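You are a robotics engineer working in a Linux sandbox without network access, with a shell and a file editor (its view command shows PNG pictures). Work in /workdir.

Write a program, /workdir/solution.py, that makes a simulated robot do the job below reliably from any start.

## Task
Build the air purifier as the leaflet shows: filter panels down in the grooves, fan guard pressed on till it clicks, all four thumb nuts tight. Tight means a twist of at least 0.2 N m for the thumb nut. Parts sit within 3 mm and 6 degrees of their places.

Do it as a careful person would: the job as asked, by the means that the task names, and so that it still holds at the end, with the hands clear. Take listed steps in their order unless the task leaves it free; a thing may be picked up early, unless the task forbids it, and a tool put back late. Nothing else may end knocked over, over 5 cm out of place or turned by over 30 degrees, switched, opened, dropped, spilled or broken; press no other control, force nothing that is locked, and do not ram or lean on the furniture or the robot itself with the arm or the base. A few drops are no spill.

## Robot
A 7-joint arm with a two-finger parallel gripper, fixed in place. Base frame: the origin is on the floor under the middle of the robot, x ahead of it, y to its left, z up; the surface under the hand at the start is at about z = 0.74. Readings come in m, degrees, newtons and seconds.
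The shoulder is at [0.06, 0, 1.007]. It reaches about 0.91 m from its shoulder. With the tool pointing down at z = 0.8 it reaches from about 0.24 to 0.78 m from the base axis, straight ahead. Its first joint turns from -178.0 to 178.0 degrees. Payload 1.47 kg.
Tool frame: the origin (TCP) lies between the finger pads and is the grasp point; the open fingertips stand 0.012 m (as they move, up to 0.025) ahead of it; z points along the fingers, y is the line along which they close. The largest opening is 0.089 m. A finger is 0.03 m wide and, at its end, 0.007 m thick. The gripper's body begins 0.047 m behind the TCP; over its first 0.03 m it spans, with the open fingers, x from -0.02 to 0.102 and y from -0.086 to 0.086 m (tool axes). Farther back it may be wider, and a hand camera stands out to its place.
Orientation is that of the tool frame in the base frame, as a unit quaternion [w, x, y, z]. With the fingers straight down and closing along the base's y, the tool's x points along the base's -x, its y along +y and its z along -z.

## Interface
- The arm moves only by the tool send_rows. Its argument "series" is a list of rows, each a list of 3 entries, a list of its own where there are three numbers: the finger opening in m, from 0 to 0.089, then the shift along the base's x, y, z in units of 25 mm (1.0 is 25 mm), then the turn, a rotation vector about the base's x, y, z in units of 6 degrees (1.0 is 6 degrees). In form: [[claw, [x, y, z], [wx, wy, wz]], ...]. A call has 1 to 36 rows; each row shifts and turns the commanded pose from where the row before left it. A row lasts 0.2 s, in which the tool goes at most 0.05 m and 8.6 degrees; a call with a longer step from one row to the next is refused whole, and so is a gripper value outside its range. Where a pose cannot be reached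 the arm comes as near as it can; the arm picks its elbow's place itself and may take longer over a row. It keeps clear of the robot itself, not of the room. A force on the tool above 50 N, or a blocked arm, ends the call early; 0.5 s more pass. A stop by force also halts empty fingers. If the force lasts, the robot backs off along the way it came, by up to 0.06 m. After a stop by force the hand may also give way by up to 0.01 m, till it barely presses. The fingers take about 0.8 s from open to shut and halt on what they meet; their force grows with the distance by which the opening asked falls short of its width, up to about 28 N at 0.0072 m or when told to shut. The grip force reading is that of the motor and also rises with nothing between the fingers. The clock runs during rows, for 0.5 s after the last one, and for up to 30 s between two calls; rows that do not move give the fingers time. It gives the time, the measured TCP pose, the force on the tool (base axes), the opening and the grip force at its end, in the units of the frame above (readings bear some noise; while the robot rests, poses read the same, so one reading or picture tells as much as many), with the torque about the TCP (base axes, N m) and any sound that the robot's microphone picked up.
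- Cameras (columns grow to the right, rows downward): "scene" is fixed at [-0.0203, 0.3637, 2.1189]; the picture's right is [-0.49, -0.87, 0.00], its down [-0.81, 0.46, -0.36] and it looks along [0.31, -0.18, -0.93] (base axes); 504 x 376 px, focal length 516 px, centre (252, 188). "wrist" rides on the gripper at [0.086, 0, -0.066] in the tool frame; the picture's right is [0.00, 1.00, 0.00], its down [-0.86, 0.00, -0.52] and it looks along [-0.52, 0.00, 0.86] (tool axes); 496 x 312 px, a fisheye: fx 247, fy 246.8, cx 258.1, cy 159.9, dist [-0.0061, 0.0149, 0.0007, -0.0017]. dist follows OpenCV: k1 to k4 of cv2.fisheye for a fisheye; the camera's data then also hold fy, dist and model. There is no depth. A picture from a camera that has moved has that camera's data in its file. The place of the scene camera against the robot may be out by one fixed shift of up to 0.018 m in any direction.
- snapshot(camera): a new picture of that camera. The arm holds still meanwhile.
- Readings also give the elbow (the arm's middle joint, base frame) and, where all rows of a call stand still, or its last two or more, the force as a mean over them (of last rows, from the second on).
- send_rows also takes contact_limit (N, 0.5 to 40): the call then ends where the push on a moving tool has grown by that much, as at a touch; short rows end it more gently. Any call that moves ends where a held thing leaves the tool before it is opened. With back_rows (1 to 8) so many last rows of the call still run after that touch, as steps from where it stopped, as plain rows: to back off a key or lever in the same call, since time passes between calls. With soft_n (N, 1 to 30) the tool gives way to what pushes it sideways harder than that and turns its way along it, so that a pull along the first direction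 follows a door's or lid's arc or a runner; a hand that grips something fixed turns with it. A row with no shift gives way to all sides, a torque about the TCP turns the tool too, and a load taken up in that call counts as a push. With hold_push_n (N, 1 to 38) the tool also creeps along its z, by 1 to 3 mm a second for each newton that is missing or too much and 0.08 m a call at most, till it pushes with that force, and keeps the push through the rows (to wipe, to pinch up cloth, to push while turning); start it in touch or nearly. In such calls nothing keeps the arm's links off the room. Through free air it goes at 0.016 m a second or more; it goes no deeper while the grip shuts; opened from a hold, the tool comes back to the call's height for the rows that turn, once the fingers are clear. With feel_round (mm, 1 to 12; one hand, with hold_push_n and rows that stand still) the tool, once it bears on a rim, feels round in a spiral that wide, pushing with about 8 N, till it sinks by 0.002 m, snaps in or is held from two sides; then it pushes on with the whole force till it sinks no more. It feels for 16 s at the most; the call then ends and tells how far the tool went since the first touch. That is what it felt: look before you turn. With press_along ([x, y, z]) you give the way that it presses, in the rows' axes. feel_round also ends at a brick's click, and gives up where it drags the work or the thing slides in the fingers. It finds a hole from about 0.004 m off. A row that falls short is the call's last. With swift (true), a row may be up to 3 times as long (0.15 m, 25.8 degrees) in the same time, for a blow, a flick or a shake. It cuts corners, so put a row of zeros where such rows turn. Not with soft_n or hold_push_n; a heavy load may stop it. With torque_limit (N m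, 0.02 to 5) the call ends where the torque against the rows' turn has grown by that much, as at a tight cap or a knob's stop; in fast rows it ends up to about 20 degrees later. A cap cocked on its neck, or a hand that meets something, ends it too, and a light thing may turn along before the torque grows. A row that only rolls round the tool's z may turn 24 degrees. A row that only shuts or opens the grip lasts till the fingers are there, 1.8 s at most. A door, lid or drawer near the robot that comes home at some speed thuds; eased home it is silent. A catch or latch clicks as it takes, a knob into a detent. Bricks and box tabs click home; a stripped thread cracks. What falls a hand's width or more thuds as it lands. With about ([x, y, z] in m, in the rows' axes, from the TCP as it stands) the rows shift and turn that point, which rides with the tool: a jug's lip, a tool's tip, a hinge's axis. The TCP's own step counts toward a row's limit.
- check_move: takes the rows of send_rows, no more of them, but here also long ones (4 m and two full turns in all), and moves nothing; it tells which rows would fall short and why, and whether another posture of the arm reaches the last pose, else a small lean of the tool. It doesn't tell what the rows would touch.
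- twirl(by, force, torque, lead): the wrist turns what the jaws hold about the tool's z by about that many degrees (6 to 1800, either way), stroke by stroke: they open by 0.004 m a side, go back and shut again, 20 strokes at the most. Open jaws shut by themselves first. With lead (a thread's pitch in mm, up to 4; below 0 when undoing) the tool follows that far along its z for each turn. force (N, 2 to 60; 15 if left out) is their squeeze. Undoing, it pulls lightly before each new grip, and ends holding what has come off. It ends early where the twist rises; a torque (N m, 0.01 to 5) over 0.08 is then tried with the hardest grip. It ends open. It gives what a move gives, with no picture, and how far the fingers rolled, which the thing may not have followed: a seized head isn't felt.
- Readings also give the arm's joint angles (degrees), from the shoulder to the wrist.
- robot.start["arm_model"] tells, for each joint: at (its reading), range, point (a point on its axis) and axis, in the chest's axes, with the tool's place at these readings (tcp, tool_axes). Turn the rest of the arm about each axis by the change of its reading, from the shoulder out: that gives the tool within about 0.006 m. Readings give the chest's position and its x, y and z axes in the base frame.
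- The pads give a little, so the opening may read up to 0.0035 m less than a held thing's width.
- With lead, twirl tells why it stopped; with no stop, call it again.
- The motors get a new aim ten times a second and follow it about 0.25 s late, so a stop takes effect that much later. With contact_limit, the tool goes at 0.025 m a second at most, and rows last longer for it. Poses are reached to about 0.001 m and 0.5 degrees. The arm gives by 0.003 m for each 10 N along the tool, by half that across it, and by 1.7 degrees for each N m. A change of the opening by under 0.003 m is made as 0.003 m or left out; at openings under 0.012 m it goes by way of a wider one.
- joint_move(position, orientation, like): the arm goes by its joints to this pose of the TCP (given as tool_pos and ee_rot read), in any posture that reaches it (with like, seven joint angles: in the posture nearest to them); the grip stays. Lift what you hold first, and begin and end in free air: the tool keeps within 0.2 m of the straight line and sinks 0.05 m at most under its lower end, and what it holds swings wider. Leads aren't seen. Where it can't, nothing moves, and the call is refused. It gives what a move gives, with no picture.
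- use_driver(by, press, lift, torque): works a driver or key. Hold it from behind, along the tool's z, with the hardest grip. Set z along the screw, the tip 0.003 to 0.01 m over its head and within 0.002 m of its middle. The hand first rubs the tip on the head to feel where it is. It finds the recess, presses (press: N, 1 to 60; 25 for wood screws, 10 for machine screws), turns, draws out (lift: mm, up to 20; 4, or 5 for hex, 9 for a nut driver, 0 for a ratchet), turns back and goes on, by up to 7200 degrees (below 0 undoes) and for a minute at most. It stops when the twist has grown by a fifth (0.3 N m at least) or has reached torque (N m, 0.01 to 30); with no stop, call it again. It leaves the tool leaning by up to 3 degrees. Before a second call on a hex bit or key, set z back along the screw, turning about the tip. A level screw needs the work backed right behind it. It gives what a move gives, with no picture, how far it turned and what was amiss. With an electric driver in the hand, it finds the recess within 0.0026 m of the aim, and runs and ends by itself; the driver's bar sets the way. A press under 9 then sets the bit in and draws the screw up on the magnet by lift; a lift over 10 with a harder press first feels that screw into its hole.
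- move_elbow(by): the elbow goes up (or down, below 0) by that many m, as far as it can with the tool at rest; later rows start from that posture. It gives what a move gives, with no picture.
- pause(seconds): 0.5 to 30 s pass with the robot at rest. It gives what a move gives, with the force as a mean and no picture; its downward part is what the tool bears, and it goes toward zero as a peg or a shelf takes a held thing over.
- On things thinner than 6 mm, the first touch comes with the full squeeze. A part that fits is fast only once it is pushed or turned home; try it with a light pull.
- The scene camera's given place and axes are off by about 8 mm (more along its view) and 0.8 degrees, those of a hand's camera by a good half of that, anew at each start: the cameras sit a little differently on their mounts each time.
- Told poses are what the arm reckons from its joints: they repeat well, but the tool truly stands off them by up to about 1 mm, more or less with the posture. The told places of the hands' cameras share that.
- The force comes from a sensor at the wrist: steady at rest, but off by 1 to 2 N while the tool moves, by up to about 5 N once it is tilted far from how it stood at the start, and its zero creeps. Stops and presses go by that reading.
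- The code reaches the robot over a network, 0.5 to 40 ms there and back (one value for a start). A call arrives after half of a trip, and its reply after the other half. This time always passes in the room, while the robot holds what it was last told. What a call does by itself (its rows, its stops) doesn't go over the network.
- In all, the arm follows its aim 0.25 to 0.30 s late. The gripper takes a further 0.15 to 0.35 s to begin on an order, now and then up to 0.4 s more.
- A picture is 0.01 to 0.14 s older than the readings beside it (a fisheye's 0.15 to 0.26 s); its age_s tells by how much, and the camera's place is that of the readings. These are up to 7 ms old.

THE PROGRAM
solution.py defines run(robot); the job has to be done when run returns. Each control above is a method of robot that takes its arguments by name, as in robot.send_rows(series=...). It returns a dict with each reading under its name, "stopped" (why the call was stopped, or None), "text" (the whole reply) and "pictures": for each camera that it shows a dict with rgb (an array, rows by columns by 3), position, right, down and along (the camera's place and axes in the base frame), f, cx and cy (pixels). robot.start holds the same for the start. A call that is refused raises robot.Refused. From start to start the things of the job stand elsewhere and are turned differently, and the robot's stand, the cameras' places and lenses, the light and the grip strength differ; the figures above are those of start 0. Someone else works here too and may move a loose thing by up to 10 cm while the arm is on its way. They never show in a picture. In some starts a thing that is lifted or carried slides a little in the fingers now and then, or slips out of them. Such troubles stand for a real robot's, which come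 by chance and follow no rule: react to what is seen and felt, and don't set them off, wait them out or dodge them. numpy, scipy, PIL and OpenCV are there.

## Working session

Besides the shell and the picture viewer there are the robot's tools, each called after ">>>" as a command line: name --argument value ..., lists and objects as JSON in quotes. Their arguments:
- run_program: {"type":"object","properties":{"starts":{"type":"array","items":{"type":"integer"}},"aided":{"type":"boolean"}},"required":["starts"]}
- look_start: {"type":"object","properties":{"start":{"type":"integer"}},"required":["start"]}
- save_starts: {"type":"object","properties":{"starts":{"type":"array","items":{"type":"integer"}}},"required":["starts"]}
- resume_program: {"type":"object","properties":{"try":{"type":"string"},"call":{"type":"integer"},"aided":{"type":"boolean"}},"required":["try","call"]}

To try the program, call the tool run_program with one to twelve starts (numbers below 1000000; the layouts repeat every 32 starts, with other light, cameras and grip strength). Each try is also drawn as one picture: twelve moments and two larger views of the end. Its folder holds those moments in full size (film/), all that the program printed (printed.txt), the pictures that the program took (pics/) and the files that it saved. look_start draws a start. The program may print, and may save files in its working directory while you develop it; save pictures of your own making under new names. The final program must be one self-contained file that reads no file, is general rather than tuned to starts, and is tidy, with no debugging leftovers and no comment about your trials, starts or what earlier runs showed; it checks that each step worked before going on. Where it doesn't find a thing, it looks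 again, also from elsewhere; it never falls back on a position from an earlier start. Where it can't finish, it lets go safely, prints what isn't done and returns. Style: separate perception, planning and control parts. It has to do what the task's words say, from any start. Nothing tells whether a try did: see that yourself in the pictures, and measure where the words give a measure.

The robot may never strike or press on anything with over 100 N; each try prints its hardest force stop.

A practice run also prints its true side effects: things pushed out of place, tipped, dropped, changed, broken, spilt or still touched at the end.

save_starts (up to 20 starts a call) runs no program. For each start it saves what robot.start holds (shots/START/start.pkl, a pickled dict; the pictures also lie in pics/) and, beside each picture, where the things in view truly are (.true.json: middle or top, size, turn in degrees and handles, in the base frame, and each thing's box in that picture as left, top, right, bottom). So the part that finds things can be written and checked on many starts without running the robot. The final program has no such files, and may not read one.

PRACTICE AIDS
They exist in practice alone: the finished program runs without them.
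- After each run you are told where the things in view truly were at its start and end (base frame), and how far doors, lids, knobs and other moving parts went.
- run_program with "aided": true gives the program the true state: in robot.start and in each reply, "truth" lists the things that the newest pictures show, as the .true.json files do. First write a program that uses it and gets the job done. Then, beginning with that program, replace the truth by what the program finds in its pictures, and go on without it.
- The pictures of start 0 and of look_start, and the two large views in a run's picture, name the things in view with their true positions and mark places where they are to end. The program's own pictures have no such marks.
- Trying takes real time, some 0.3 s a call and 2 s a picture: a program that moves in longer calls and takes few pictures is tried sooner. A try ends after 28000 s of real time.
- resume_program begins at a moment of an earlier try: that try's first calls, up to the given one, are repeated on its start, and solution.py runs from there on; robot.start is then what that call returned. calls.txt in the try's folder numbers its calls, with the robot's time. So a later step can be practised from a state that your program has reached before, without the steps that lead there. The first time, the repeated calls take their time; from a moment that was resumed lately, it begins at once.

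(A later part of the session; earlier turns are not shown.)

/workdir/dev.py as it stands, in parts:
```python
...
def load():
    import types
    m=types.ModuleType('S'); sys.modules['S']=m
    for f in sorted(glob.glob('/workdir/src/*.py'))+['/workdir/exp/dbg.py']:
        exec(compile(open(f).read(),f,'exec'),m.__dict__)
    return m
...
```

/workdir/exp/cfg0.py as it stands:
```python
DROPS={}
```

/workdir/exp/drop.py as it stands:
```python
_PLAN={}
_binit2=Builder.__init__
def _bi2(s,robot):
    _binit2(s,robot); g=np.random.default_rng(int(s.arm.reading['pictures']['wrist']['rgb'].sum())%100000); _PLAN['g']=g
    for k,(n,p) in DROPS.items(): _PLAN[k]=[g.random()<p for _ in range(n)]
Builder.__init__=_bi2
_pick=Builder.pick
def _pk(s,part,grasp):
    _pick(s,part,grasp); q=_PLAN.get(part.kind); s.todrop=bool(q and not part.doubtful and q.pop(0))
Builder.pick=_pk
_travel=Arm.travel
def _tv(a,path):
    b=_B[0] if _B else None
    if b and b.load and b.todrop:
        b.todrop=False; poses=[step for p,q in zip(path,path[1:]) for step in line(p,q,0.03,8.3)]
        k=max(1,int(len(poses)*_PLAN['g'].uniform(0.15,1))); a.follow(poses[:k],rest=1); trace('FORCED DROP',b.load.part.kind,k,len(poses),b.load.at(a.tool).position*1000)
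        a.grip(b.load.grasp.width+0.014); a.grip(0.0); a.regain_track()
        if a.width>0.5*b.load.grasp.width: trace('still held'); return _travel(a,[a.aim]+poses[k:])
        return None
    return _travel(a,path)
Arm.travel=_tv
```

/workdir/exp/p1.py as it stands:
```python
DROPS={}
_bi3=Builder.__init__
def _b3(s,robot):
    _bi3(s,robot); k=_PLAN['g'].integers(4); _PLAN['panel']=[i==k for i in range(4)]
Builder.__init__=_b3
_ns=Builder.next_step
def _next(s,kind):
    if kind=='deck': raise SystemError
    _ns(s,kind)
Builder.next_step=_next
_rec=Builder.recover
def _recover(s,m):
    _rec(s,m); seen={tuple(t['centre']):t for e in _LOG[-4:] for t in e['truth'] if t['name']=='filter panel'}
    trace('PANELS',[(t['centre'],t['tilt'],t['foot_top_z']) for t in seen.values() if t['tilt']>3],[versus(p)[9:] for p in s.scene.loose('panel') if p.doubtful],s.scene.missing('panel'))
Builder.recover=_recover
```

>>> run_program --starts '[96,97,98,99,100,101,102,103,104,105]' --aided true

```text
start 96: the program ran to its end; ended at 1234 s after 478 calls; force stops 0; side effects: none; picture: runs/025_start96/film.png
truly, at the start (base frame, m): purifier base middle [0.487, 0.154, 0.807], turned -38.0 degrees; corner post middle [0.445, 0.524, 0.785], turned -14.0 degrees; corner post middle [0.287, 0.484, 0.785], turned 28.0 degrees; corner post middle [0.331, 0.291, 0.785], turned -116.0 degrees; corner post middle [0.323, 0.384, 0.785], turned 175.0 degrees; filter panel middle [0.385, 0.398, 0.794], turned -85.0 degrees; filter panel middle [0.444, 0.403, 0.794], turned -85.0 degrees; filter panel middle [0.504, 0.409, 0.794], turned -85.0 degrees; filter panel middle [0.564, 0.415, 0.794], turned -85.0 degrees; fan deck middle [0.527, -0.08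, 0.755], turned -88.0 degrees; fan unit middle [0.334, -0.064, 0.756], turned -102.0 degrees; fan guard middle [0.379, -0.255, 0.766], turned 118.0 degrees; thumb nut middle [0.54, -0.213, 0.748], turned -178.0 degrees; thumb nut middle [0.468, -0.408, 0.748], turned -112.0 degrees; thumb nut middle [0.49, -0.232, 0.748], turned -61.0 degrees; thumb nut middle [0.671, -0.304, 0.748], turned 95.0 degrees
truly, at the end (base frame, m): purifier base middle [0.487, 0.153, 0.807], turned -38.0 degrees; corner post middle [0.579, 0.165, 0.81], turned -38.0 degrees; corner post middle [0.394, 0.141, 0.81], turned 53.0 degrees; corner post middle [0.474, 0.246, 0.81], turned -126.0 degrees; corner post middle [0.498, 0.061, 0.81], turned 142.0 degrees; filter panel middle [0.434, 0.194, 0.809], turned -128.0 degrees; filter panel middle [0.493, 0.178, 0.771], turned -134.0 degrees; filter panel middle [0.504, 0.409, 0.794], turned -85.0 degrees; filter panel middle [0.564, 0.415, 0.794], turned -85.0 degrees; fan deck middle [0.527, -0.08, 0.755], turned -88.0 degrees; fan unit middle [0.334, -0.064, 0.756], turned -102.0 degrees; fan guard middle [0.379, -0.255, 0.766], turned 118.0 degrees; thumb nut middle [0.54, -0.213, 0.748], turned -178.0 degrees; thumb nut middle [0.468, -0.408, 0.748], turned -112.0 degrees; thumb nut middle [0.49, -0.232, 0.748], turned -61.0 degrees; thumb nut middle [0.671, -0.304, 0.748], turned 95.0 degrees
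Stopped: no panel can be reached
Not done: filter panels, fan deck, fan unit, fan guard, thumb nuts

start 97: the program ran to its end; ended at 1173 s after 464 calls; force stops 0; side effects: none; picture: runs/025_start97/film.png
truly, at the start (base frame, m): purifier base middle [0.508, 0.08, 0.807], turned 98.0 degrees; corner post middle [0.319, 0.155, 0.785], turned 122.0 degrees; corner post middle [0.738, 0.352, 0.785], turned 138.0 degrees; corner post middle [0.383, 0.541, 0.785], turned 52.0 degrees; corner post middle [0.451, 0.482, 0.785], turned -85.0 degrees; filter panel middle [0.401, 0.376, 0.794], turned -122.0 degrees; filter panel middle [0.452, 0.344, 0.794], turned -122.0 degrees; filter panel middle [0.503, 0.312, 0.794], turned -122.0 degrees; filter panel middle [0.554, 0.281, 0.794], turned -122.0 degrees; fan deck middle [0.544, -0.135, 0.755], turned -87.0 degrees; fan unit middle [0.377, -0.079, 0.756], turned -90.0 degrees; fan guard middle [0.34, -0.22, 0.766], turned -117.0 degrees; thumb nut middle [0.6, -0.317, 0.748], turned 97.0 degrees; thumb nut middle [0.525, -0.27, 0.748], turned -73.0 degrees; thumb nut middle [0.543, -0.332, 0.748], turned -148.0 degrees; thumb nut middle [0.399, -0.365, 0.748], turned 176.0 degrees
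truly, at the end (base frame, m): purifier base middle [0.508, 0.08, 0.807], turned 98.0 degrees; corner post middle [0.582, 0.024, 0.81], turned 98.0 degrees; corner post middle [0.433, 0.136, 0.81], turned 98.0 degrees; corner post middle [0.451, 0.006, 0.81], turned 7.0 degrees; corner post middle [0.564, 0.154, 0.81], turned -172.0 degrees; filter panel middle [0.517, 0.015, 0.809], turned -172.0 degrees; filter panel middle [0.495, 0.218, 0.763], turned 176.0 degrees; filter panel middle [0.497, 0.145, 0.809], turned -172.0 degrees; filter panel middle [0.442, 0.071, 0.809], turned -82.0 degrees; fan deck middle [0.544, -0.135, 0.755], turned -87.0 degrees; fan unit middle [0.377, -0.079, 0.756], turned -90.0 degrees; fan guard middle [0.34, -0.22, 0.766], turned -117.0 degrees; thumb nut middle [0.6, -0.317, 0.748], turned 97.0 degrees; thumb nut middle [0.525, -0.27, 0.748], turned -73.0 degrees; thumb nut middle [0.543, -0.332, 0.748], turned -148.0 degrees; thumb nut middle [0.399, -0.365, 0.748], turned 176.0 degrees
Stopped: no panel can be reached
Not done: filter panels, fan deck, fan unit, fan guard, thumb nuts

start 98: the program ran to its end; ended at 1279 s after 566 calls; force stops 0; side effects: none; picture: runs/025_start98/film.png
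truly, at the start (base frame, m): purifier base middle [0.392, 0.393, 0.807], turned 25.0 degrees; corner post middle [0.037, 0.685, 0.785], turned 39.0 degrees; corner post middle [0.298, 0.726, 0.785], turned -70.0 degrees; corner post middle [0.163, 0.675, 0.785], turned -87.0 degrees; corner post middle [0.088, 0.627, 0.785], turned -41.0 degrees; filter panel middle [0.177, 0.488, 0.794], turned -54.0 degrees; filter panel middle [0.226, 0.523, 0.794], turned -54.0 degrees; filter panel middle [0.274, 0.558, 0.794], turned -54.0 degrees; filter panel middle [0.323, 0.594, 0.794], turned -54.0 degrees; fan deck middle [0.638, 0.291, 0.755], turned -45.0 degrees; fan unit middle [0.472, 0.21, 0.756], turned 118.0 degrees; fan guard middle [0.57, 0.111, 0.766], turned -59.0 degrees; thumb nut middle [0.803, 0.241, 0.748], turned -80.0 degrees; thumb nut middle [0.593, -0.001, 0.748], turned 125.0 degrees; thumb nut middle [0.49, 0.524, 0.748], turned -126.0 degrees; thumb nut middle [0.64, 0.04, 0.748], turned 12.0 degrees
truly, at the end (base frame, m): purifier base middle [0.392, 0.393, 0.807], turned 25.0 degrees; corner post middle [0.424, 0.481, 0.81], turned -65.0 degrees; corner post middle [0.304, 0.424, 0.81], turned 118.0 degrees; corner post middle [0.481, 0.361, 0.81], turned -155.0 degrees; corner post middle [0.361, 0.305, 0.81], turned -67.0 degrees; filter panel middle [0.421, 0.333, 0.809], turned -155.0 degrees; filter panel middle [0.365, 0.453, 0.809], turned -155.0 degrees; filter panel middle [0.146, 0.559, 0.764], turned -162.0 degrees; filter panel middle [0.332, 0.365, 0.809], turned -65.0 degrees; fan deck middle [0.638, 0.291, 0.755], turned -45.0 degrees; fan unit middle [0.472, 0.21, 0.756], turned 118.0 degrees; fan guard middle [0.57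, 0.111, 0.766], turned -59.0 degrees; thumb nut middle [0.803, 0.241, 0.748], turned -80.0 degrees; thumb nut middle [0.593, -0.001, 0.748], turned 125.0 degrees; thumb nut middle [0.49, 0.524, 0.748], turned -126.0 degrees; thumb nut middle [0.64, 0.04, 0.748], turned 12.0 degrees
Stopped: no panel can be reached
Not done: filter panels, fan deck, fan unit, fan guard, thumb nuts

start 99: the program ran to its end; ended at 486 s after 229 calls; force stops 0; side effects: none; picture: runs/025_start99/film.png
truly, at the start (base frame, m): purifier base middle [0.369, 0.086, 0.807], turned 89.0 degrees; corner post middle [0.328, 0.348, 0.785], turned -61.0 degrees; corner post middle [0.716, 0.355, 0.785], turned 74.0 degrees; corner post middle [0.537, 0.398, 0.785], turned 73.0 degrees; corner post middle [0.62, 0.41, 0.785], turned 96.0 degrees; filter panel middle [0.42, 0.283, 0.794], turned -96.0 degrees; filter panel middle [0.479, 0.276, 0.794], turned -96.0 degrees; filter panel middle [0.539, 0.27, 0.794], turned -96.0 degrees; filter panel middle [0.599, 0.263, 0.794], turned -96.0 degrees; fan deck middle [0.526, -0.131, 0.755], turned -58.0 degrees; fan unit middle [0.549, 0.114, 0.756], turned -57.0 degrees; fan guard middle [0.323, -0.216, 0.766], turned 10.0 degrees; thumb nut middle [0.463, -0.467, 0.748], turned -143.0 degrees; thumb nut middle [0.333, -0.396, 0.748], turned 93.0 degrees; thumb nut middle [0.528, -0.478, 0.748], turned -7.0 degrees; thumb nut middle [0.509, -0.376, 0.748], turned -108.0 degrees
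truly, at the end (base frame, m): purifier base middle [0.369, 0.086, 0.807], turned 89.0 degrees; corner post middle [0.434, 0.019, 0.81], turned -93.0 degrees; corner post middle [0.304, 0.152, 0.81], turned 90.0 degrees; corner post middle [0.302, 0.02, 0.81], turned -2.0 degrees; corner post middle [0.436, 0.15, 0.81], turned 89.0 degrees; filter panel middle [0.368, 0.019, 0.809], turned 179.0 degrees; filter panel middle [0.37, 0.151, 0.809], turned 179.0 degrees; filter panel middle [0.303, 0.086, 0.809], turned -90.0 degrees; filter panel middle [0.435, 0.085, 0.809], turned -90.0 degrees; fan deck middle [0.526, -0.131, 0.755], turned -58.0 degrees; fan unit middle [0.549, 0.114, 0.756], turned -57.0 degrees; fan guard middle [0.323, -0.216, 0.766], turned 10.0 degrees; thumb nut middle [0.463, -0.467, 0.748], turned -143.0 degrees; thumb nut middle [0.333, -0.396, 0.748], turned 93.0 degrees; thumb nut middle [0.528, -0.478, 0.748], turned -7.0 degrees; thumb nut middle [0.509, -0.376, 0.748], turned -108.0 degrees
CRASH

start 100: the program ran to its end; ended at 542 s after 250 calls; force stops 0; side effects: none; picture: runs/025_start100/film.png
truly, at the start (base frame, m): purifier base middle [0.456, 0.021, 0.807], turned -91.0 degrees; corner post middle [0.443, 0.368, 0.785], turned -116.0 degrees; corner post middle [0.257, 0.349, 0.785], turned -179.0 degrees; corner post middle [0.563, 0.435, 0.785], turned 39.0 degrees; corner post middle [0.244, 0.244, 0.785], turned -69.0 degrees; filter panel middle [0.343, 0.219, 0.794], turned -98.0 degrees; filter panel middle [0.402, 0.211, 0.794], turned -98.0 degrees; filter panel middle [0.462, 0.202, 0.794], turned -98.0 degrees; filter panel middle [0.521, 0.194, 0.794], turned -98.0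 degrees; fan deck middle [0.488, -0.211, 0.755], turned -95.0 degrees; fan unit middle [0.277, -0.068, 0.756], turned -9.0 degrees; fan guard middle [0.33, -0.396, 0.766], turned -178.0 degrees; thumb nut middle [0.682, -0.34, 0.748], turned -72.0 degrees; thumb nut middle [0.298, -0.278, 0.748], turned -125.0 degrees; thumb nut middle [0.634, -0.374, 0.748], turned -6.0 degrees; thumb nut middle [0.497, -0.34, 0.748], turned 94.0 degrees
truly, at the end (base frame, m): purifier base middle [0.456, 0.021, 0.807], turned -91.0 degrees; corner post middle [0.389, -0.044, 0.81], turned 178.0 degrees; corner post middle [0.524, 0.085, 0.81], turned 90.0 degrees; corner post middle [0.521, -0.047, 0.81], turned -4.0 degrees; corner post middle [0.392, 0.088, 0.81], turned -90.0 degrees; filter panel middle [0.455, -0.046, 0.809], turned 179.0 degrees; filter panel middle [0.459, 0.087, 0.809], turned 179.0 degrees; filter panel middle [0.391, 0.022, 0.809], turned -91.0 degrees; filter panel middle [0.523, 0.019, 0.809], turned -91.0 degrees; fan deck middle [0.488, -0.211, 0.755], turned -95.0 degrees; fan unit middle [0.277, -0.068, 0.756], turned -9.0 degrees; fan guard middle [0.33, -0.396, 0.766], turned -178.0 degrees; thumb nut middle [0.682, -0.34, 0.748], turned -72.0 degrees; thumb nut middle [0.298, -0.278, 0.748], turned -125.0 degrees; thumb nut middle [0.634, -0.374, 0.748], turned -6.0 degrees; thumb nut middle [0.497, -0.34, 0.748], turned 94.0 degrees
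CRASH

start 101: the program ran to its end; ended at 539 s after 252 calls; force stops 0; side effects: none; picture: runs/025_start101/film.png
truly, at the start (base frame, m): purifier base middle [0.464, 0.219, 0.807], turned -156.0 degrees; corner post middle [0.488, 0.597, 0.785], turned -60.0 degrees; corner post middle [0.698, 0.49, 0.785], turned 42.0 degrees; corner post middle [0.32, 0.545, 0.785], turned -15.0 degrees; corner post middle [0.258, 0.397, 0.785], turned -152.0 degrees; filter panel middle [0.334, 0.415, 0.794], turned -90.0 degrees; filter panel middle [0.394, 0.415, 0.794], turned -90.0 degrees; filter panel middle [0.454, 0.415, 0.794], turned -90.0 degrees; filter panel middle [0.514, 0.415, 0.794], turned -90.0 degrees; fan deck middle [0.467, -0.015, 0.755], turned 7.0 degrees; fan unit middle [0.268, 0.115, 0.756], turned -121.0 degrees; fan guard middle [0.319, -0.301, 0.766], turned -20.0 degrees; thumb nut middle [0.592, -0.238, 0.748], turned -148.0 degrees; thumb nut middle [0.434, -0.185, 0.748], turned -99.0 degrees; thumb nut middle [0.511, -0.271, 0.748], turned 55.0 degrees; thumb nut middle [0.671, -0.117, 0.748], turned -112.0 degrees
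truly, at the end (base frame, m): purifier base middle [0.464, 0.219, 0.807], turned -156.0 degrees; corner post middle [0.376, 0.252, 0.81], turned -66.0 degrees; corner post middle [0.498, 0.306, 0.81], turned 23.0 degrees; corner post middle [0.551, 0.185, 0.81], turned -64.0 degrees; corner post middle [0.43, 0.132, 0.81], turned -155.0 degrees; filter panel middle [0.49, 0.158, 0.809], turned -156.0 degrees; filter panel middle [0.437, 0.28, 0.809], turned -156.0 degrees; filter panel middle [0.403, 0.192, 0.809], turned -66.0 degrees; filter panel middle [0.524, 0.245, 0.809], turned -66.0 degrees; fan deck middle [0.467, -0.015, 0.755], turned 7.0 degrees; fan unit middle [0.268, 0.115, 0.756], turned -121.0 degrees; fan guard middle [0.319, -0.301, 0.766], turned -20.0 degrees; thumb nut middle [0.592, -0.238, 0.748], turned -148.0 degrees; thumb nut middle [0.434, -0.185, 0.748], turned -99.0 degrees; thumb nut middle [0.511, -0.271, 0.748], turned 55.0 degrees; thumb nut middle [0.671, -0.117, 0.748], turned -112.0 degrees
CRASH

start 102: the program ran to its end; ended at 434 s after 205 calls; force stops 0; side effects: none; picture: runs/025_start102/film.png
truly, at the start (base frame, m): purifier base middle [0.275, 0.343, 0.807], turned -127.0 degrees; corner post middle [-0.054, 0.626, 0.785], turned -172.0 degrees; corner post middle [0.174, 0.679, 0.785], turned 134.0 degrees; corner post middle [0.024, 0.543, 0.785], turned -135.0 degrees; corner post middle [0.087, 0.694, 0.785], turned 48.0 degrees; filter panel middle [0.127, 0.451, 0.794], turned -40.0 degrees; filter panel middle [0.166, 0.497, 0.794], turned -40.0 degrees; filter panel middle [0.205, 0.543, 0.794], turned -40.0 degrees; filter panel middle [0.244, 0.588, 0.794], turned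 -40.0 degrees; fan deck middle [0.553, 0.302, 0.755], turned -43.0 degrees; fan unit middle [0.44, 0.193, 0.756], turned -133.0 degrees; fan guard middle [0.575, 0.08, 0.766], turned -41.0 degrees; thumb nut middle [0.667, 0.164, 0.748], turned 143.0 degrees; thumb nut middle [0.408, 0.087, 0.748], turned 178.0 degrees; thumb nut middle [0.803, 0.339, 0.748], turned 135.0 degrees; thumb nut middle [0.786, 0.062, 0.748], turned -61.0 degrees
truly, at the end (base frame, m): purifier base middle [0.275, 0.343, 0.807], turned -127.0 degrees; corner post middle [0.262, 0.436, 0.81], turned 143.0 degrees; corner post middle [0.368, 0.356, 0.81], turned 140.0 degrees; corner post middle [0.288, 0.25, 0.81], turned 143.0 degrees; corner post middle [0.183, 0.33, 0.81], turned 142.0 degrees; filter panel middle [0.328, 0.303, 0.809], turned -127.0 degrees; filter panel middle [0.223, 0.384, 0.809], turned -127.0 degrees; filter panel middle [0.235, 0.291, 0.809], turned -37.0 degrees; filter panel middle [0.315, 0.396, 0.809], turned -37.0 degrees; fan deck middle [0.553, 0.302, 0.755], turned -43.0 degrees; fan unit middle [0.44, 0.193, 0.756], turned -133.0 degrees; fan guard middle [0.575, 0.08, 0.766], turned -41.0 degrees; thumb nut middle [0.667, 0.164, 0.748], turned 143.0 degrees; thumb nut middle [0.408, 0.087, 0.748], turned 178.0 degrees; thumb nut middle [0.803, 0.339, 0.748], turned 135.0 degrees; thumb nut middle [0.786, 0.062, 0.748], turned -61.0 degrees
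CRASH

start 103: the program ran to its end; ended at 466 s after 215 calls; force stops 0; side effects: none; picture: runs/025_start103/film.png
truly, at the start (base frame, m): purifier base middle [0.561, 0.149, 0.807], turned 11.0 degrees; corner post middle [0.379, 0.226, 0.785], turned 137.0 degrees; corner post middle [0.342, 0.337, 0.785], turned 174.0 degrees; corner post middle [0.394, 0.509, 0.785], turned -102.0 degrees; corner post middle [0.498, 0.578, 0.785], turned -52.0 degrees; filter panel middle [0.434, 0.408, 0.794], turned -104.0 degrees; filter panel middle [0.492, 0.393, 0.794], turned -104.0 degrees; filter panel middle [0.55, 0.378, 0.794], turned -104.0 degrees; filter panel middle [0.609, 0.364, 0.794], turned -104.0 degrees; fan deck middle [0.563, -0.08, 0.755], turned -91.0 degrees; fan unit middle [0.378, 0.066, 0.756], turned -163.0 degrees; fan guard middle [0.531, -0.26, 0.766], turned -30.0 degrees; thumb nut middle [0.39, -0.055, 0.748], turned -78.0 degrees; thumb nut middle [0.689, -0.177, 0.748], turned 78.0 degrees; thumb nut middle [0.413, -0.314, 0.748], turned 15.0 degrees; thumb nut middle [0.779, -0.155, 0.748], turned 176.0 degrees
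truly, at the end (base frame, m): purifier base middle [0.561, 0.149, 0.807], turned 11.0 degrees; corner post middle [0.638, 0.097, 0.81], turned 101.0 degrees; corner post middle [0.613, 0.227, 0.81], turned 100.0 degrees; corner post middle [0.508, 0.073, 0.81], turned -169.0 degrees; corner post middle [0.483, 0.202, 0.81], turned -79.0 degrees; filter panel middle [0.572, 0.085, 0.809], turned -169.0 degrees; filter panel middle [0.548, 0.215, 0.809], turned -169.0 degrees; filter panel middle [0.495, 0.137, 0.809], turned -79.0 degrees; filter panel middle [0.626, 0.162, 0.809], turned -79.0 degrees; fan deck middle [0.563, -0.08, 0.755], turned -91.0 degrees; fan unit middle [0.378, 0.066, 0.756], turned -163.0 degrees; fan guard middle [0.531, -0.26, 0.766], turned -30.0 degrees; thumb nut middle [0.39, -0.055, 0.748], turned -78.0 degrees; thumb nut middle [0.689, -0.177, 0.748], turned 78.0 degrees; thumb nut middle [0.413, -0.314, 0.748], turned 15.0 degrees; thumb nut middle [0.779, -0.155, 0.748], turned 176.0 degrees
CRASH

start 104: the program ran to its end; ended at 421 s after 194 calls; force stops 0; side effects: none; picture: runs/025_start104/film.png
truly, at the start (base frame, m): purifier base middle [0.28, 0.518, 0.807], turned 113.0 degrees; corner post middle [-0.041, 0.641, 0.785], turned -179.0 degrees; corner post middle [0.017, 0.713, 0.785], turned -85.0 degrees; corner post middle [-0.004, 0.508, 0.785], turned -173.0 degrees; corner post middle [0.127, 0.823, 0.785], turned -178.0 degrees; filter panel middle [0.049, 0.565, 0.794], turned -45.0 degrees; filter panel middle [0.091, 0.607, 0.794], turned -45.0 degrees; filter panel middle [0.133, 0.65, 0.794], turned -45.0 degrees; filter panel middle [0.176, 0.692, 0.794], turned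 -45.0 degrees; fan deck middle [0.555, 0.281, 0.755], turned -139.0 degrees; fan unit middle [0.213, 0.33, 0.756], turned 64.0 degrees; fan guard middle [0.337, 0.163, 0.766], turned 6.0 degrees; thumb nut middle [0.624, 0.159, 0.748], turned 78.0 degrees; thumb nut middle [0.686, 0.116, 0.748], turned -108.0 degrees; thumb nut middle [0.628, 0.479, 0.748], turned 54.0 degrees; thumb nut middle [0.524, 0.047, 0.748], turned -59.0 degrees
truly, at the end (base frame, m): purifier base middle [0.281, 0.518, 0.807], turned 113.0 degrees; corner post middle [0.246, 0.432, 0.81], turned 111.0 degrees; corner post middle [0.316, 0.604, 0.81], turned -158.0 degrees; corner post middle [0.367, 0.483, 0.81], turned 111.0 degrees; corner post middle [0.194, 0.553, 0.81], turned -166.0 degrees; filter panel middle [0.341, 0.543, 0.809], turned -67.0 degrees; filter panel middle [0.306, 0.457, 0.809], turned -157.0 degrees; filter panel middle [0.219, 0.492, 0.809], turned -66.0 degrees; filter panel middle [0.255, 0.578, 0.809], turned -156.0 degrees; fan deck middle [0.555, 0.281, 0.755], turned -139.0 degrees; fan unit middle [0.213, 0.33, 0.756], turned 64.0 degrees; fan guard middle [0.337, 0.163, 0.766], turned 6.0 degrees; thumb nut middle [0.624, 0.159, 0.748], turned 78.0 degrees; thumb nut middle [0.686, 0.116, 0.748], turned -108.0 degrees; thumb nut middle [0.628, 0.479, 0.748], turned 54.0 degrees; thumb nut middle [0.524, 0.047, 0.748], turned -59.0 degrees
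CRASH

start 105: the program ran to its end; ended at 478 s after 220 calls; force stops 0; side effects: none; picture: runs/025_start105/film.png
truly, at the start (base frame, m): purifier base middle [0.478, 0.077, 0.807], turned 8.0 degrees; corner post middle [0.365, 0.383, 0.785], turned 160.0 degrees; corner post middle [0.62, 0.373, 0.785], turned 164.0 degrees; corner post middle [0.513, 0.382, 0.785], turned 60.0 degrees; corner post middle [0.597, 0.427, 0.785], turned 6.0 degrees; filter panel middle [0.322, 0.269, 0.794], turned -94.0 degrees; filter panel middle [0.382, 0.265, 0.794], turned -94.0 degrees; filter panel middle [0.442, 0.261, 0.794], turned -94.0 degrees; filter panel middle [0.502, 0.257, 0.794], turned -94.0 degrees; fan deck middle [0.551, -0.215, 0.755], turned -88.0 degrees; fan unit middle [0.354, -0.127, 0.756], turned 83.0 degrees; fan guard middle [0.347, -0.27, 0.766], turned -80.0 degrees; thumb nut middle [0.689, -0.372, 0.748], turned 146.0 degrees; thumb nut middle [0.538, -0.369, 0.748], turned 36.0 degrees; thumb nut middle [0.654, -0.441, 0.748], turned 22.0 degrees; thumb nut middle [0.708, -0.237, 0.748], turned -78.0 degrees
truly, at the end (base frame, m): purifier base middle [0.478, 0.077, 0.807], turned 8.0 degrees; corner post middle [0.553, 0.02, 0.81], turned 98.0 degrees; corner post middle [0.403, 0.132, 0.81], turned 97.0 degrees; corner post middle [0.422, 0.001, 0.81], turned 8.0 degrees; corner post middle [0.534, 0.151, 0.81], turned -80.0 degrees; filter panel middle [0.487, 0.01, 0.809], turned -171.0 degrees; filter panel middle [0.468, 0.141, 0.809], turned -171.0 degrees; filter panel middle [0.412, 0.067, 0.809], turned -81.0 degrees; filter panel middle [0.544, 0.085, 0.809], turned -82.0 degrees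; fan deck middle [0.551, -0.215, 0.755], turned -88.0 degrees; fan unit middle [0.354, -0.127, 0.756], turned 83.0 degrees; fan guard middle [0.347, -0.27, 0.766], turned -80.0 degrees; thumb nut middle [0.689, -0.372, 0.748], turned 146.0 degrees; thumb nut middle [0.538, -0.369, 0.748], turned 36.0 degrees; thumb nut middle [0.654, -0.441, 0.748], turned 22.0 degrees; thumb nut middle [0.708, -0.237, 0.748], turned -78.0 degrees
CRASH
```

```bash
cd /workdir; for s in 96 97 98 99 100 101 102 103 104 105; do echo "== $s"; grep -h "FORCED\|still held\|PANELS\|MISHAP\|^panel .*tilt [1-9]\|put down\|SystemError" runs/025_start$s/out.txt | cut -c1-150 | uniq | head -8; done
```

```text
== 96
FORCED DROP panel 23 28 [535.0 164.2 897.6]
MISHAP the panel has slipped out of the fingers
PANELS [([0.493, 0.178, 0.771], 90, [0.765, 0.777])] ['-0.2 -1.5 -0.5 yaw -0.3 tilt 90.0/90'] 0
panel inf [461.0 207.7 770.7] tilt 90.00 lean None
MISHAP no panel can be reached
PANELS [([0.493, 0.178, 0.771], 90, [0.765, 0.777])] ['-0.0 -1.8 -0.3 yaw -0.3 tilt 90.0/90'] 0
panel inf [460.9 207.7 770.6] tilt 90.00 lean None
MISHAP no panel can be reached
== 97
FORCED DROP panel 19 22 [498.0 161.9 898.6]
MISHAP the panel has slipped out of the fingers
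PANELS [([0.497, 0.205, 0.777], 40, [0.739, 0.815]), ([0.55, 0.287, 0.795], 11, [0.75, 0.84])] ['-6.5 3.6 -0.6 yaw 0.0 tilt 0.0/11', '-1.2 -0.7 0.1 ya
panel 0.32 [556.6 281.8 751.1] tilt 10.68 lean [-5.7 -9.1 0.0]
panel inf [493.3 174.7 752.1] tilt 75.56 lean None
MISHAP no panel can be reached
PANELS [([0.495, 0.218, 0.763], 76, [0.74, 0.787])] ['-0.8 -0.6 0.1 yaw 0.1 tilt 75.6/76'] 0
panel inf [493.2 174.4 751.7] tilt 75.56 lean None
== 98
MISHAP the post has slipped out of the fingers
PANELS [] [] 0
 put down #144 t325 z31.6 off[-0.1 0.7 0.0] F[0.1 -0.7 0.3] w27.9 j[102 42 -17 79] stopped in row 13: touch 
 put down #167 t377 z27.0 off[0.1 0.3 0.0] F[-0.4 -1.3 0.0] w27.9 j[108 42 -7 148] stopped in row 15: touch 
FORCED DROP panel 13 22 [311.1 470.1 883.3]
MISHAP the panel has slipped out of the fingers
PANELS [([0.276, 0.48, 0.811], 104, [0.756, 0.866])] ['-0.2 -0.2 -0.1 yaw -0.3 tilt 75.3/104'] 0
panel 13.11 [234.3 493.0 800.0] tilt 75.30 lean [40.8 8.2 -0.0]
== 99
FORCED DROP panel 24 27 [376.5 31.8 898.2]
MISHAP the panel has slipped out of the fingers
PANELS [([0.372, 0.033, 0.873], 38, [0.803, 0.942])] ['-0.1 0.6 -0.2 yaw -0.2 tilt 142.6/38'] 0
panel 1.47 [398.8 33.1 837.3] tilt 37.39 lean [-0.9 -22.4 0.0]
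    if kind=='deck': raise SystemError
SystemError
== 100
FORCED DROP panel 20 21 [522.9 19.5 887.4]
MISHAP the panel has slipped out of the fingers
PANELS [([0.522, 0.015, 0.876], 8, [0.825, 0.928])] [] 1
panel 0.57 [523.0 21.5 832.6] tilt 8.10 lean [8.0 -1.1 0.0]
    if kind=='deck': raise SystemError
SystemError
== 101
MISHAP the base was not found
PANELS [] [] 4
FORCED DROP panel 21 28 [461.0 245.3 897.9]
MISHAP the panel has slipped out of the fingers
PANELS [] ['-0.5 -0.8 0.0 yaw -0.0 tilt 0.0/0'] 0
    if kind=='deck': raise SystemError
SystemError
== 102
FORCED DROP panel 6 22 [272.7 535.7 792.9]
MISHAP the panel has slipped out of the fingers
PANELS [] ['-0.4 0.4 0.4 yaw -0.0 tilt 0.0/0'] 0
    if kind=='deck': raise SystemError
SystemError
== 103
FORCED DROP panel 11 30 [481.5 346.3 863.7]
MISHAP the panel has slipped out of the fingers
PANELS [] ['0.1 0.2 0.9 yaw -0.2 tilt 0.3/0'] 0
    if kind=='deck': raise SystemError
SystemError
== 104
FORCED DROP panel 15 26 [161.7 537.8 898.3]
MISHAP the panel has slipped out of the fingers
PANELS [([0.164, 0.526, 0.789], 5, [0.74, 0.839])] ['0.9 -0.1 0.3 yaw 0.5 tilt 5.4/5'] 0
panel 7.93 [163.9 530.0 745.1] tilt 5.41 lean [5.1 -5.9 0.0]
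    if kind=='deck': raise SystemError
SystemError
== 105
FORCED DROP panel 14 22 [434.2 200.9 883.4]
MISHAP the panel has slipped out of the fingers
PANELS [([0.463, 0.152, 0.818], 57, [0.764, 0.873]), ([0.449, 0.261, 0.795], 11, [0.75, 0.839])] ['6.8 -1.1 -0.6 yaw -0.1 tilt 0.0/11', '-0.1 -0.8 0.6
panel 4.09 [467.7 188.3 794.7] tilt 57.40 lean [33.5 -31.1 0.0]
panel 0.96 [440.6 260.9 750.4] tilt 10.25 lean [0.7 10.2 -0.0]
    if kind=='deck': raise SystemError
SystemError
```

```bash
cd /workdir && grep -n -A22 "FORCED" runs/025_start98/out.txt | grep -v "anyhow\|confirm" | cut -c1-170; n=$(grep -n "panel 13.11" runs/025_start98/out.txt | cut -d: -f1); sed -n "$n,+40p" runs/025_start98/out.txt | grep -v "anyhow" | cut -c1-170 | head -24; echo; head -30 runs/025_start101/out.txt | grep -v " go #" | cut -c1-170
```

```text
486:FORCED DROP panel 13 22 [311.1 470.1 883.3]
487- go #252 t548 z235.2 off[-0.5 0.1 0.1] F[0.0 0.2 -0.4] w0.0 j[50 11 12 -57]  
488-MISHAP the panel has slipped out of the fingers
489- go #253 t551 z289.6 off[0.2 -0.2 -0.2] F[-0.1 0.2 -0.4] w0.0 j[53 -1 20 -90]  
490- go #256 t556 z289.8 off[0.0 -0.1 -0.2] F[0.2 0.1 -0.5] w88.7 j[51 24 11 -87]  
491- go #258 t562 z290.2 off[-0.1 0.1 0.2] F[0.3 0.1 -0.3] w88.7 j[72 24 -11 87]  
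492- go #260 t565 z289.8 off[0.1 -0.1 -0.2] F[0.0 0.1 -0.3] w88.7 j[66 -1 -16 90]  
493-  assembly 0.72 2129 0.07 [-0.1 -0.8 -0.0 -0.0 -0.0 0.1] vs truth 0.1 -0.8 -0.3 yaw 0.2 tilt 0.0/0
494-  assembly 0.72 2129 0.07 [2.9 2.2 -0.0 -0.0 -0.0 -4.8] vs truth 0.1 -0.8 -0.3 yaw 0.2 tilt 0.0/0
495-  assembly 0.17 535 0.63 [5.3 -8.2 0.0 -0.0 0.0 -0.9] vs truth 251.6 168.9 -0.2 yaw 16.1 tilt 0.0/0
496-  assembly 0.08 766 0.62 [-6.2 1.3 0.0 -0.0 0.0 0.2] vs truth 219.1 133.4 -0.2 yaw -18.8 tilt 0.0/0
497-  assembly 0.08 814 0.55 [1.7 -7.6 -0.0 -0.0 -0.0 -7.2] vs truth 203.0 127.5 -0.3 yaw 9.8 tilt 0.0/0
498-  assembly 0.12 901 0.66 [-6.3 16.4 -0.0 -0.0 0.0 5.2] vs truth 138.0 238.5 -0.3 yaw -13.8 tilt 0.0/0
507-    panel 0.13 0.27 [547.4 159.8 750.0]
508-    panel 0.10 0.30 [268.3 448.8 750.0]
panel 13.11 [234.3 493.0 800.0] tilt 75.30 lean [40.8 8.2 -0.0]
 go #290 t645 z154.1 off[0.1 -0.1 0.1] F[0.1 -0.1 -1.0] w30.4 j[92 -9 -31 -3]  
  confirm panel 0.98 64 [0.2 0.5 0.0 0.0 0.0 -0.5] vs truth 0.3 0.2 0.2 yaw -0.6 tilt 75.3/104
 down #293 t649 z112.9 off[0.5 0.0 0.1] F[0.1 -0.1 -0.7] w30.4 j[93 4 -30 -16]  
  confirm panel 1.00 20 [-0.5 -1.1 0.0 -0.0 -0.0 0.6] vs truth -0.0 -0.5 0.2 yaw -0.1 tilt 75.3/104
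 shut #295 t651 z112.9 off[-0.0 0.0 0.1] F[-0.0 -0.1 -0.8] w12.0 j[93 4 -30 -17]  
  hold [0.4 -0.0 -0.2 0.0 -0.5 0.0] vs truth -1.0 0.0 -0.4 yaw -0.1 tilt 75.5/104
 elbow #296 t655 z145.0 off[0.0 0.0 0.0] F[-0.2 -0.7 -0.6] w12.0 j[157 24 -74 87]  
   now #297 t656 z144.9 off[-0.1 -0.2 -0.1] F[-0.2 -0.8 -0.7] w12.0 j[147 16 -69 116]  
 go #297 t656 z144.9 off[-0.1 -0.2 -0.1] F[-0.2 -0.8 -0.7] w12.0 j[147 16 -69 116]  
 go #298 t659 z111.5 off[0.0 0.0 0.0] F[-0.2 -1.0 -0.1] w0.0 j[100 19 -5 141] stopped in row 6: the held thing left the tool 
MISHAP the panel has slipped out of the fingers
 go #299 t664 z290.4 off[0.0 0.0 0.0] F[-0.0 0.0 -0.3] w0.0 j[79 8 -12 88]  
 go #302 t669 z289.9 off[0.3 0.0 -0.0] F[0.1 0.2 -0.4] w88.7 j[88 25 -9 88]  
 go #304 t675 z289.7 off[0.2 -0.3 -0.2] F[-0.0 0.0 -0.5] w88.7 j[66 26 15 -86]  
 go #306 t678 z289.7 off[-0.1 0.5 -0.2] F[-0.1 0.1 -0.4] w88.7 j[70 9 23 -87]  
  confirm deck 0.66 226 [-0.2 0.5 0.0 0.0 -0.0 -0.2] vs truth 1.5 -0.8 -0.4 yaw -0.4 tilt 0.0/0
  confirm guard 0.00 0 [0.0 0.0 0.0 -0.0 0.0 0.0] vs truth 0.0 0.3 -0.7 yaw 0.0 tilt 0.0/0
  confirm fan 0.00 0 [0.0 0.0 0.0 -0.0 -0.0 -0.0] vs truth 0.3 -0.9 0.7 yaw 0.0 tilt 0.0/0
  confirm nut 0.79 144 [0.1 -0.1 0.0 -0.0 -0.0 0.0] vs truth 0.2 -0.4 0.0 yaw 0.0 tilt 0.0/0
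  confirm nut 0.00 0 [0.0 0.0 0.0 0.0 -0.0 0.0] vs truth -0.2 0.6 0.0 yaw 0.0 tilt 0.0/0
  confirm nut 0.53 118 [0.1 -0.7 0.0 -0.0 -0.0 0.0] vs truth -0.4 -1.0 -0.0 yaw 0.0 tilt 0.0/0
  confirm nut 0.60 63 [0.4 -1.5 0.0 -0.0 -0.0 0.0] vs truth 1.0 -1.5 0.0 yaw 0.0 tilt 0.0/0
    panel 0.04 0.13 [156.1 530.7 750.0]

STEP post 0
 elbow #1 t3 z340.6 off[0.2 -0.0 0.3] F[0.5 0.2 -0.1] w88.8 j[97 -18 -85 -76]  
   now #2 t4 z339.8 off[0.2 0.2 -0.5] F[0.1 0.0 0.0] w88.8 j[95 -12 -88 -80]  
 unwound #5 t10 z340.1 off[0.0 0.0 0.0] F[0.1 -0.1 0.0] w88.8 j[0 6 0 0]  
 unwound #19 t33 z339.9 off[0.0 0.0 0.0] F[0.2 0.0 -0.1] w88.8 j[-107 6 -1 0]  
    base 0.28 0.13 [510.9 -7.3 740.0]
    base 0.27 0.19 [473.2 -73.3 740.0]
    base 0.26 0.14 [421.0 -21.3 740.0]
    base 0.22 0.15 [458.9 46.9 740.0]
    base 0.21 0.31 [712.7 8.6 740.0]
    base 0.20 0.21 [713.8 -37.5 740.0]
    base 0.16 0.12 [965.3 -156.4 740.0]
 elbow #23 t54 z244.4 off[0.0 0.0 -0.3] F[0.4 -0.1 -0.3] w88.8 j[-17 43 34 140]  
   now #24 t55 z244.7 off[-0.1 -0.2 -0.0] F[0.4 0.0 -0.2] w88.8 j[-12 41 23 137]  
 elbow #26 t59 z244.9 off[0.1 -0.1 -0.1] F[0.0 0.1 0.0] w88.8 j[-17 43 34 54]  
   now #27 t60 z245.1 off[-0.1 0.1 0.1] F[0.2 -0.1 -0.4] w88.8 j[-14 42 27 52]  
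 elbow #29 t63 z245.1 off[0.1 -0.2 0.1] F[0.3 0.0 -0.1] w88.8 j[-19 44 38 -33]  
   now #30 t64 z245.5 off[-0.1 -0.0 0.5] F[0.3 0.5 -0.4] w88.8 j[-15 42 29 -36]  
```

```bash
cd /workdir && cat src/40_find.py | sed -n 1,200p
```

```text
# ======================================================================================
# Perception: finding the parts on the table
# ======================================================================================

TABLE = 0.740
RACK = 0.010          # the panels stand this high in their rack
CELL = 0.003


def ramp(values, low, high):
    return np.clip((values - low) / (high - low), 0, 1)


TAN = 3      # the colour class after dark, teal and white


def tones(view):
    """The lightness, warmth and greenness of each pixel."""
    log = np.log(cv2.GaussianBlur(view.rgb, (0, 0), 0.7) + 12.0)
    return log.mean(2), log[..., 0] - log[..., 2], log[..., 1] - log[..., 0]


class Palette:
    """Tells colours apart against the table, which is the warmest of the large bright surfaces."""

    def __init__(self):
        self.samples, self.table = [], 0.0

    def learn(self, view):
        light, warmth, _ = tones(view)
        self.samples.append(warmth[light > np.median(light)][::17])
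        self.table = np.percentile(np.concatenate(self.samples), 80)

    def classes(self, view):
        """How dark, teal, white and tan each pixel is."""
        light, warmth, green = tones(view)
        table = (np.abs(warmth - self.table + 0.02) < 0.1) & (light > np.percentile(light, 40))
        if table.mean() < 0.02:
            return np.zeros((*light.shape, 4), np.float32)
        light, cool = light - np.median(light[table]), np.median(warmth[table]) - warmth
        green = green - np.median(green[table])
        teal = ramp((cool + green) / 2, 0.33, 0.5) * ramp(green, 0.18, 0.28)
        dark = np.maximum(ramp(-light, 0.9, 1.2), ramp(-light, 0.3, 0.6) * ramp(cool, 0.1, 0.2)) * (1 - teal)
        white = ramp(cool, 0.07, 0.16) * ramp(light, -0.75, -0.45) * (1 - teal)
        tan = ramp(-cool, -0.16, -0.08) * ramp(light, -1.0, -0.7)
        return np.dstack([dark, teal, white, tan]).astype(np.float32)

    def table_shows(self, view, points):
        """Whether the view shows table, or teal parts on it, at a good part of the points."""
        classes = view.read(self.classes(view), view.project(points)[None])[0]
        return (classes[:, TAN] + classes[:, TEAL])[[view.sees(point) for point in points]].sum() > 0.15 * len(points)


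def depth_map(view, parts):
    """The distance to the given parts at every other pixel."""
    pixels = np.stack(np.meshgrid(np.arange(0, view.size[0], 2), np.arange(0, view.size[1], 2)), -1)
    points = view.camera[:3, 3] + view.rays(pixels.reshape(-1, 2))
    depth = np.min([view.first_hit(part, points) for part in parts], axis=0)
    return cv2.erode(np.minimum(depth, 9).reshape(pixels.shape[:2]).astype(np.float32), np.ones((3, 3)))


class Atlas:
    """The views' colour classes, laid onto level planes where no known part hides them."""

    def __init__(self, views, palette, low, high):
        self.views, self.low, self.high = views, np.array(low[:2]), np.array(high[:2])
        self.coarse = np.ceil((self.high - self.low) / (4 * CELL)).astype(int)
        self.classes = [palette.classes(view) for view in views]
        self.depths = [depth_map(view, view.carried) for view in views]
        self.known, self.layers = [], {}

    def add(self, parts):
        if parts:
            self.known += parts
            self.depths = [np.minimum(depth, depth_map(view, parts)) for view, depth in zip(self.views, self.depths)]
            self.layers = {}

    def layer(self, z):
        if z not in self.layers:
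            x, y = np.meshgrid(*(self.low[k] + (4 * np.arange(self.coarse[k]) + 1.5) * CELL for k in (0, 1)))
            points, total, seen = np.dstack([x, y, np.full_like(x, z)]), 0.0, 0.0
            for view, classes, depth in zip(self.views, self.classes, self.depths):
                distance = np.linalg.norm(points - view.camera[:3, 3], axis=2)
                grid = cv2.resize(np.dstack([view.project(points), distance]).astype(np.float32), None, fx=4, fy=4)
                pixels, distance = grid[..., :2], grid[..., 2]
                weight = (view.shows(pixels, 2) & (view.read(depth, pixels / 2) > distance)) * (0.5 / distance) ** 3
                total, seen = total + view.read(classes, pixels) * weight[..., None], seen + weight
            self.layers[z] = (total / np.maximum(seen, 0.25)[..., None]).astype(np.float32)
        return self.layers[z]

    def table_outline(self, places):
        """The outline of the largest patch of table that the views show, and of some places on it."""
        patches, count = ndimage.label(ndimage.binary_opening(self.layer(TABLE)[..., TAN] > 0.6, iterations=3))
        largest = 1 + np.argmax([*np.bincount(patches.ravel())[1:count + 1], 0])
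        cells = self.low + CELL * np.argwhere(patches == largest)[:, ::-1]
        return cv2.convexHull(np.vstack([cells, places]).astype(np.float32))

    def scores(self, terms, size, yaw, floor):
        """How well a pattern fits at each cell. A term is a class, its sign, a height and a region."""
        steps = np.arange(-int(size / MM / 3), int(size / MM / 3) + 1) * CELL / MM
        u, v = np.meshgrid(steps, steps)
        c, s = heading(yaw)[:2]
        result = 1.0
        for look, present, z, region in terms:
            kernel = region(c * u + s * v, c * v - s * u).astype(np.float32)
            share = cv2.filter2D(np.ascontiguousarray(self.layer(floor + z * MM)[..., look]), -1, kernel / kernel.sum(),
                                 borderType=cv2.BORDER_CONSTANT)
            result = result * np.clip(share if present else 1 - share, 0, 1)
        return result

    def candidates(self, kind, count, floor):
        size, yaws, terms = PATTERNS[kind]
        best, best_yaw = -1.0, 0.0
        for yaw in yaws:
            score = self.scores(terms, size, yaw, floor)
            best, best_yaw = np.maximum(best, score), np.where(score > best, yaw, best_yaw)
        peaks = np.argwhere((best == ndimage.maximum_filter(best, 9)) & (best > 0.04))
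        peaks = sorted(peaks, key=lambda cell: -best[tuple(cell)])[:count]
        return [(best[row, column], upright(*(self.low + CELL * np.array([column, row])), floor, best_yaw[row, column]))
                for row, column in peaks]


def ring(inner, outer):
    return lambda x, y: (np.hypot(x, y) >= inner) & (np.hypot(x, y) <= outer)


def frame(inner, outer):
    return lambda x, y: (np.maximum(abs(x), abs(y)) >= inner) & (np.maximum(abs(x), abs(y)) <= outer)


def bars(x0, x1, y0, y1, at=0):
    return lambda x, y: (abs(x - at) >= x0) & (abs(x - at) <= x1) & (abs(y) >= y0) & (abs(y) <= y1)


# For each kind: the pattern's half size (m), the yaws to try, and its terms.
PATTERNS = {
    "base": (0.15, range(0, 90, 6), [(WHITE, True, 23, frame(70, 82)), (WHITE, True, 23, ring(0, 30)),
                                     (WHITE, False, 23, frame(90, 102)), (TAN, True, 10, frame(94, 110))]),
    "deck": (0.15, range(0, 90, 6), [(WHITE, True, 8, frame(70, 82)), (WHITE, False, 8, ring(0, 24)),
                                     (WHITE, False, 8, frame(88, 100)), (DARK, False, 8, frame(88, 100))]),
    "leaflet": (0.27, range(-90, 130, 5), [(WHITE, True, 20, bars(0, 6, 0, 205, 9)),
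                                           (WHITE, True, 110, bars(0, 6, 0, 205, 60)),
                                           (WHITE, False, 5, bars(0, 8, 0, 205, -14)),
                                           (WHITE, False, 40, bars(0, 12, 216, 240, 20))]),
    "guard": (0.09, [0], [(TEAL, True, 25, ring(0, 50)), (TEAL, True, 37, ring(44, 53)), (TEAL, False, 25, ring(66, 84))]),
    "fan": (0.07, [0], [(DARK, True, 10, ring(18, 30)), (DARK, True, 10, ring(34, 42)), (DARK, False, 10, ring(52, 64)),
                        (TAN, True, 10, ring(52, 64))]),
    "panel": (0.07, range(0, 180, 5), [(TEAL, True, 88, bars(0, 54, 0, 4)), (TEAL, True, 88, bars(40, 54, 0, 4)),
                                       (TEAL, True, 45, bars(48, 55, 0, 4)), (TEAL, False, 88, bars(0, 40, 14, 22)),
                                       (TEAL, False, 88, bars(62, 70, 0, 4))]),
    "post": (0.04, [0], [(DARK, True, 10, ring(0, 11)), (DARK, True, 45, ring(0, 11)), (DARK, True, 82, ring(0, 11)),
                         (DARK, False, 82, ring(24, 34)), (TAN, True, 5, ring(24, 34))]),
    "nut": (0.04, [0], [(DARK, True, 10, ring(5, 11)), (DARK, False, 10, ring(20, 28)), (TAN, True, 10, ring(20, 28))]),
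}
FOOTPRINT = {"base": 0.08, "deck": 0.08, "guard": 0.05, "fan": 0.042, "panel": 0.012, "post": 0.013, "nut": 0.012,
             "leaflet": 0.0}
SPARE_GUESSES = {"post": 8, "nut": 24}
SURE = 0.92
GOOD = {"base": 0.45, "deck": 0.45, "guard": 0.45, "fan": 0.45, "panel": 0.45, "post": 0.6, "nut": 0.5, "leaflet": 0.3}


def nearest_views(views, part, count):
    """The views that show the part from nearest by."""
    showing = [view for view in views if view.sees(part.middle)]
    return sorted(showing, key=lambda view: np.linalg.norm(view.camera[:3, 3] - part.middle))[:count]


def settle(part, views, others, reaches=(8, 5, 3, 2)):
    """Fits a roughly placed part, a post from several turns, and tells how well it agrees."""
    trials = [part.at(part.pose @ upright(0, 0, 0, yaw)) for yaw in ((0, 30, 60) if part.kind == "post" else (0,))]
    agreements = [Fit([trial], views, others, reaches).agreement for trial in trials]
    part.pose = trials[np.argmax(agreements)].pose
    return max(agreements)


def apart(part, others):
    return all(gap(part.position, other.position) > FOOTPRINT[part.kind] + FOOTPRINT[other.kind]
               for other in others if other.kind in FOOTPRINT)


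def find(atlas, kind, count, floor=None, least=None):
    """Up to so many parts of the kind that the atlas does not know yet, checked by their edges; the surest first."""
    floor = TABLE + (RACK if kind == "panel" else 0) if floor is None else floor
    merits = {}
    for score, guess in atlas.candidates(kind, count + SPARE_GUESSES.get(kind, 4), floor):
        part, sure = Part(kind, guess), [other for other, merit in merits.items() if merit > SURE]
        if len(sure) >= count:
            break
        if apart(part, atlas.known + sure) and 0.15 < radius_of(part.position) < 1.0:
            agreement = settle(part, nearest_views(atlas.views, part, 4), atlas.known + sure)
            trace("   ", kind, score, agreement, part.position * 1000)  #dbg
            if agreement > (GOOD[kind] if least is None else least):
                merits[part] = agreement + 0.4 * score
    found = []
    for part in sorted(merits, key=merits.get, reverse=True):
        if apart(part, atlas.known + found):
            found.append(part)
    return found[:count]
```

```bash
cd /workdir && grep -n "go #\|unwound\|MISHAP\|calib\|found" runs/025_start101/out.txt | head -44 | awk '{printf "%s %s %s %s %s %s %s | ", $2,$3,$5,$13,$14,$15,$16; if (NR%3==0) print ""}' | cut -c1-200; python - <<'E'
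import pickle,numpy as np
from PIL import Image
L=pickle.load(open('/workdir/runs/025_start101/log.pkl','rb'))['log']
ims=[e['rgb'][::2,::2] for e in L[:12]]
Image.fromarray(np.vstack([np.hstack(ims[i:i+4]) for i in (0,4,8)])).save('/workdir/tmp/v.png'); print([e['call'] for e in L[:12]])
E
```

```text
go #2 z339.8 j[95 -12 -88 -80] | go #4 z340.0 j[73 0 -73 0] | unwound #5 z340.1 j[0 6 0 0] | 
go #6 z340.3 j[-11 0 -7 -90] | go #8 z339.6 j[-20 0 -16 -90] | go #10 z339.7 j[-29 0 -25 -89] | 
go #12 z339.9 j[-38 0 -34 -90] | go #14 z339.9 j[-47 0 -43 -90] | go #16 z340.5 j[-56 0 -52 -90] | 
go #18 z340.3 j[-55 0 -52 0] | unwound #19 z339.9 j[-107 6 -1 0] | go #20 z340.3 j[-101 0 -6 89] | 
go #24 z244.7 j[-12 41 23 137] | go #27 z245.1 j[-14 42 27 52] | go #30 z245.5 j[-15 42 29 -36] | 
go #33 z245.0 j[-16 43 32 -120] | 0.20 [-3.4 -62.5 -0.2 yaw -23.9 tilt | go #35 z244.9 j[-38 -11 26 -134] | 
go #37 z245.0 j[-47 -12 35 -51] | go #39 z245.0 j[-61 -15 47 34] | go #42 z245.0 j[-40 -11 28 124] | 
0.22 [-8.3 -2.8 -0.3 yaw -18.6 tilt | the base not     | go #44 z289.9 j[-34 18 30 96] | 
go #46 z290.3 j[-20 19 35 97] | go #48 z289.7 j[-8 20 43 99] | go #51 z290.1 j[14 19 36 97] | 
go #53 z290.3 j[28 20 42 99] | go #56 z290.2 j[51 16 12 -87] | go #58 z289.5 j[39 16 5 -89] | 
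go #60 z289.8 j[27 16 -2 -90] | go #62 z290.3 j[15 16 -9 -91] | go #64 z289.6 j[6 17 -19 -94] | 
go #66 z290.0 j[-6 17 -26 -95] | go #68 z290.6 j[-16 19 -36 -97] | go #70 z290.0 j[-30 20 -42 -99] | 
go #72 z289.8 j[-42 22 -49 -101] | go #75 z290.1 j[-63 21 -46 -100] | go #78 z245.2 j[10 -3 17 -130] | 
go #80 z245.2 j[8 -3 19 -46] | go #82 z245.3 j[6 -3 20 44] | go #84 z245.4 j[4 -3 22 128] | 
0.93 [5.1 5.0 -0.3 yaw -0.1 tilt | [('base', '-0.7 -0.3 '), ('guard', '0.6 -1.1 | 
[3, 7, 9, 11, 13, 15, 17, 21, 25, 28, 31, 34]
```

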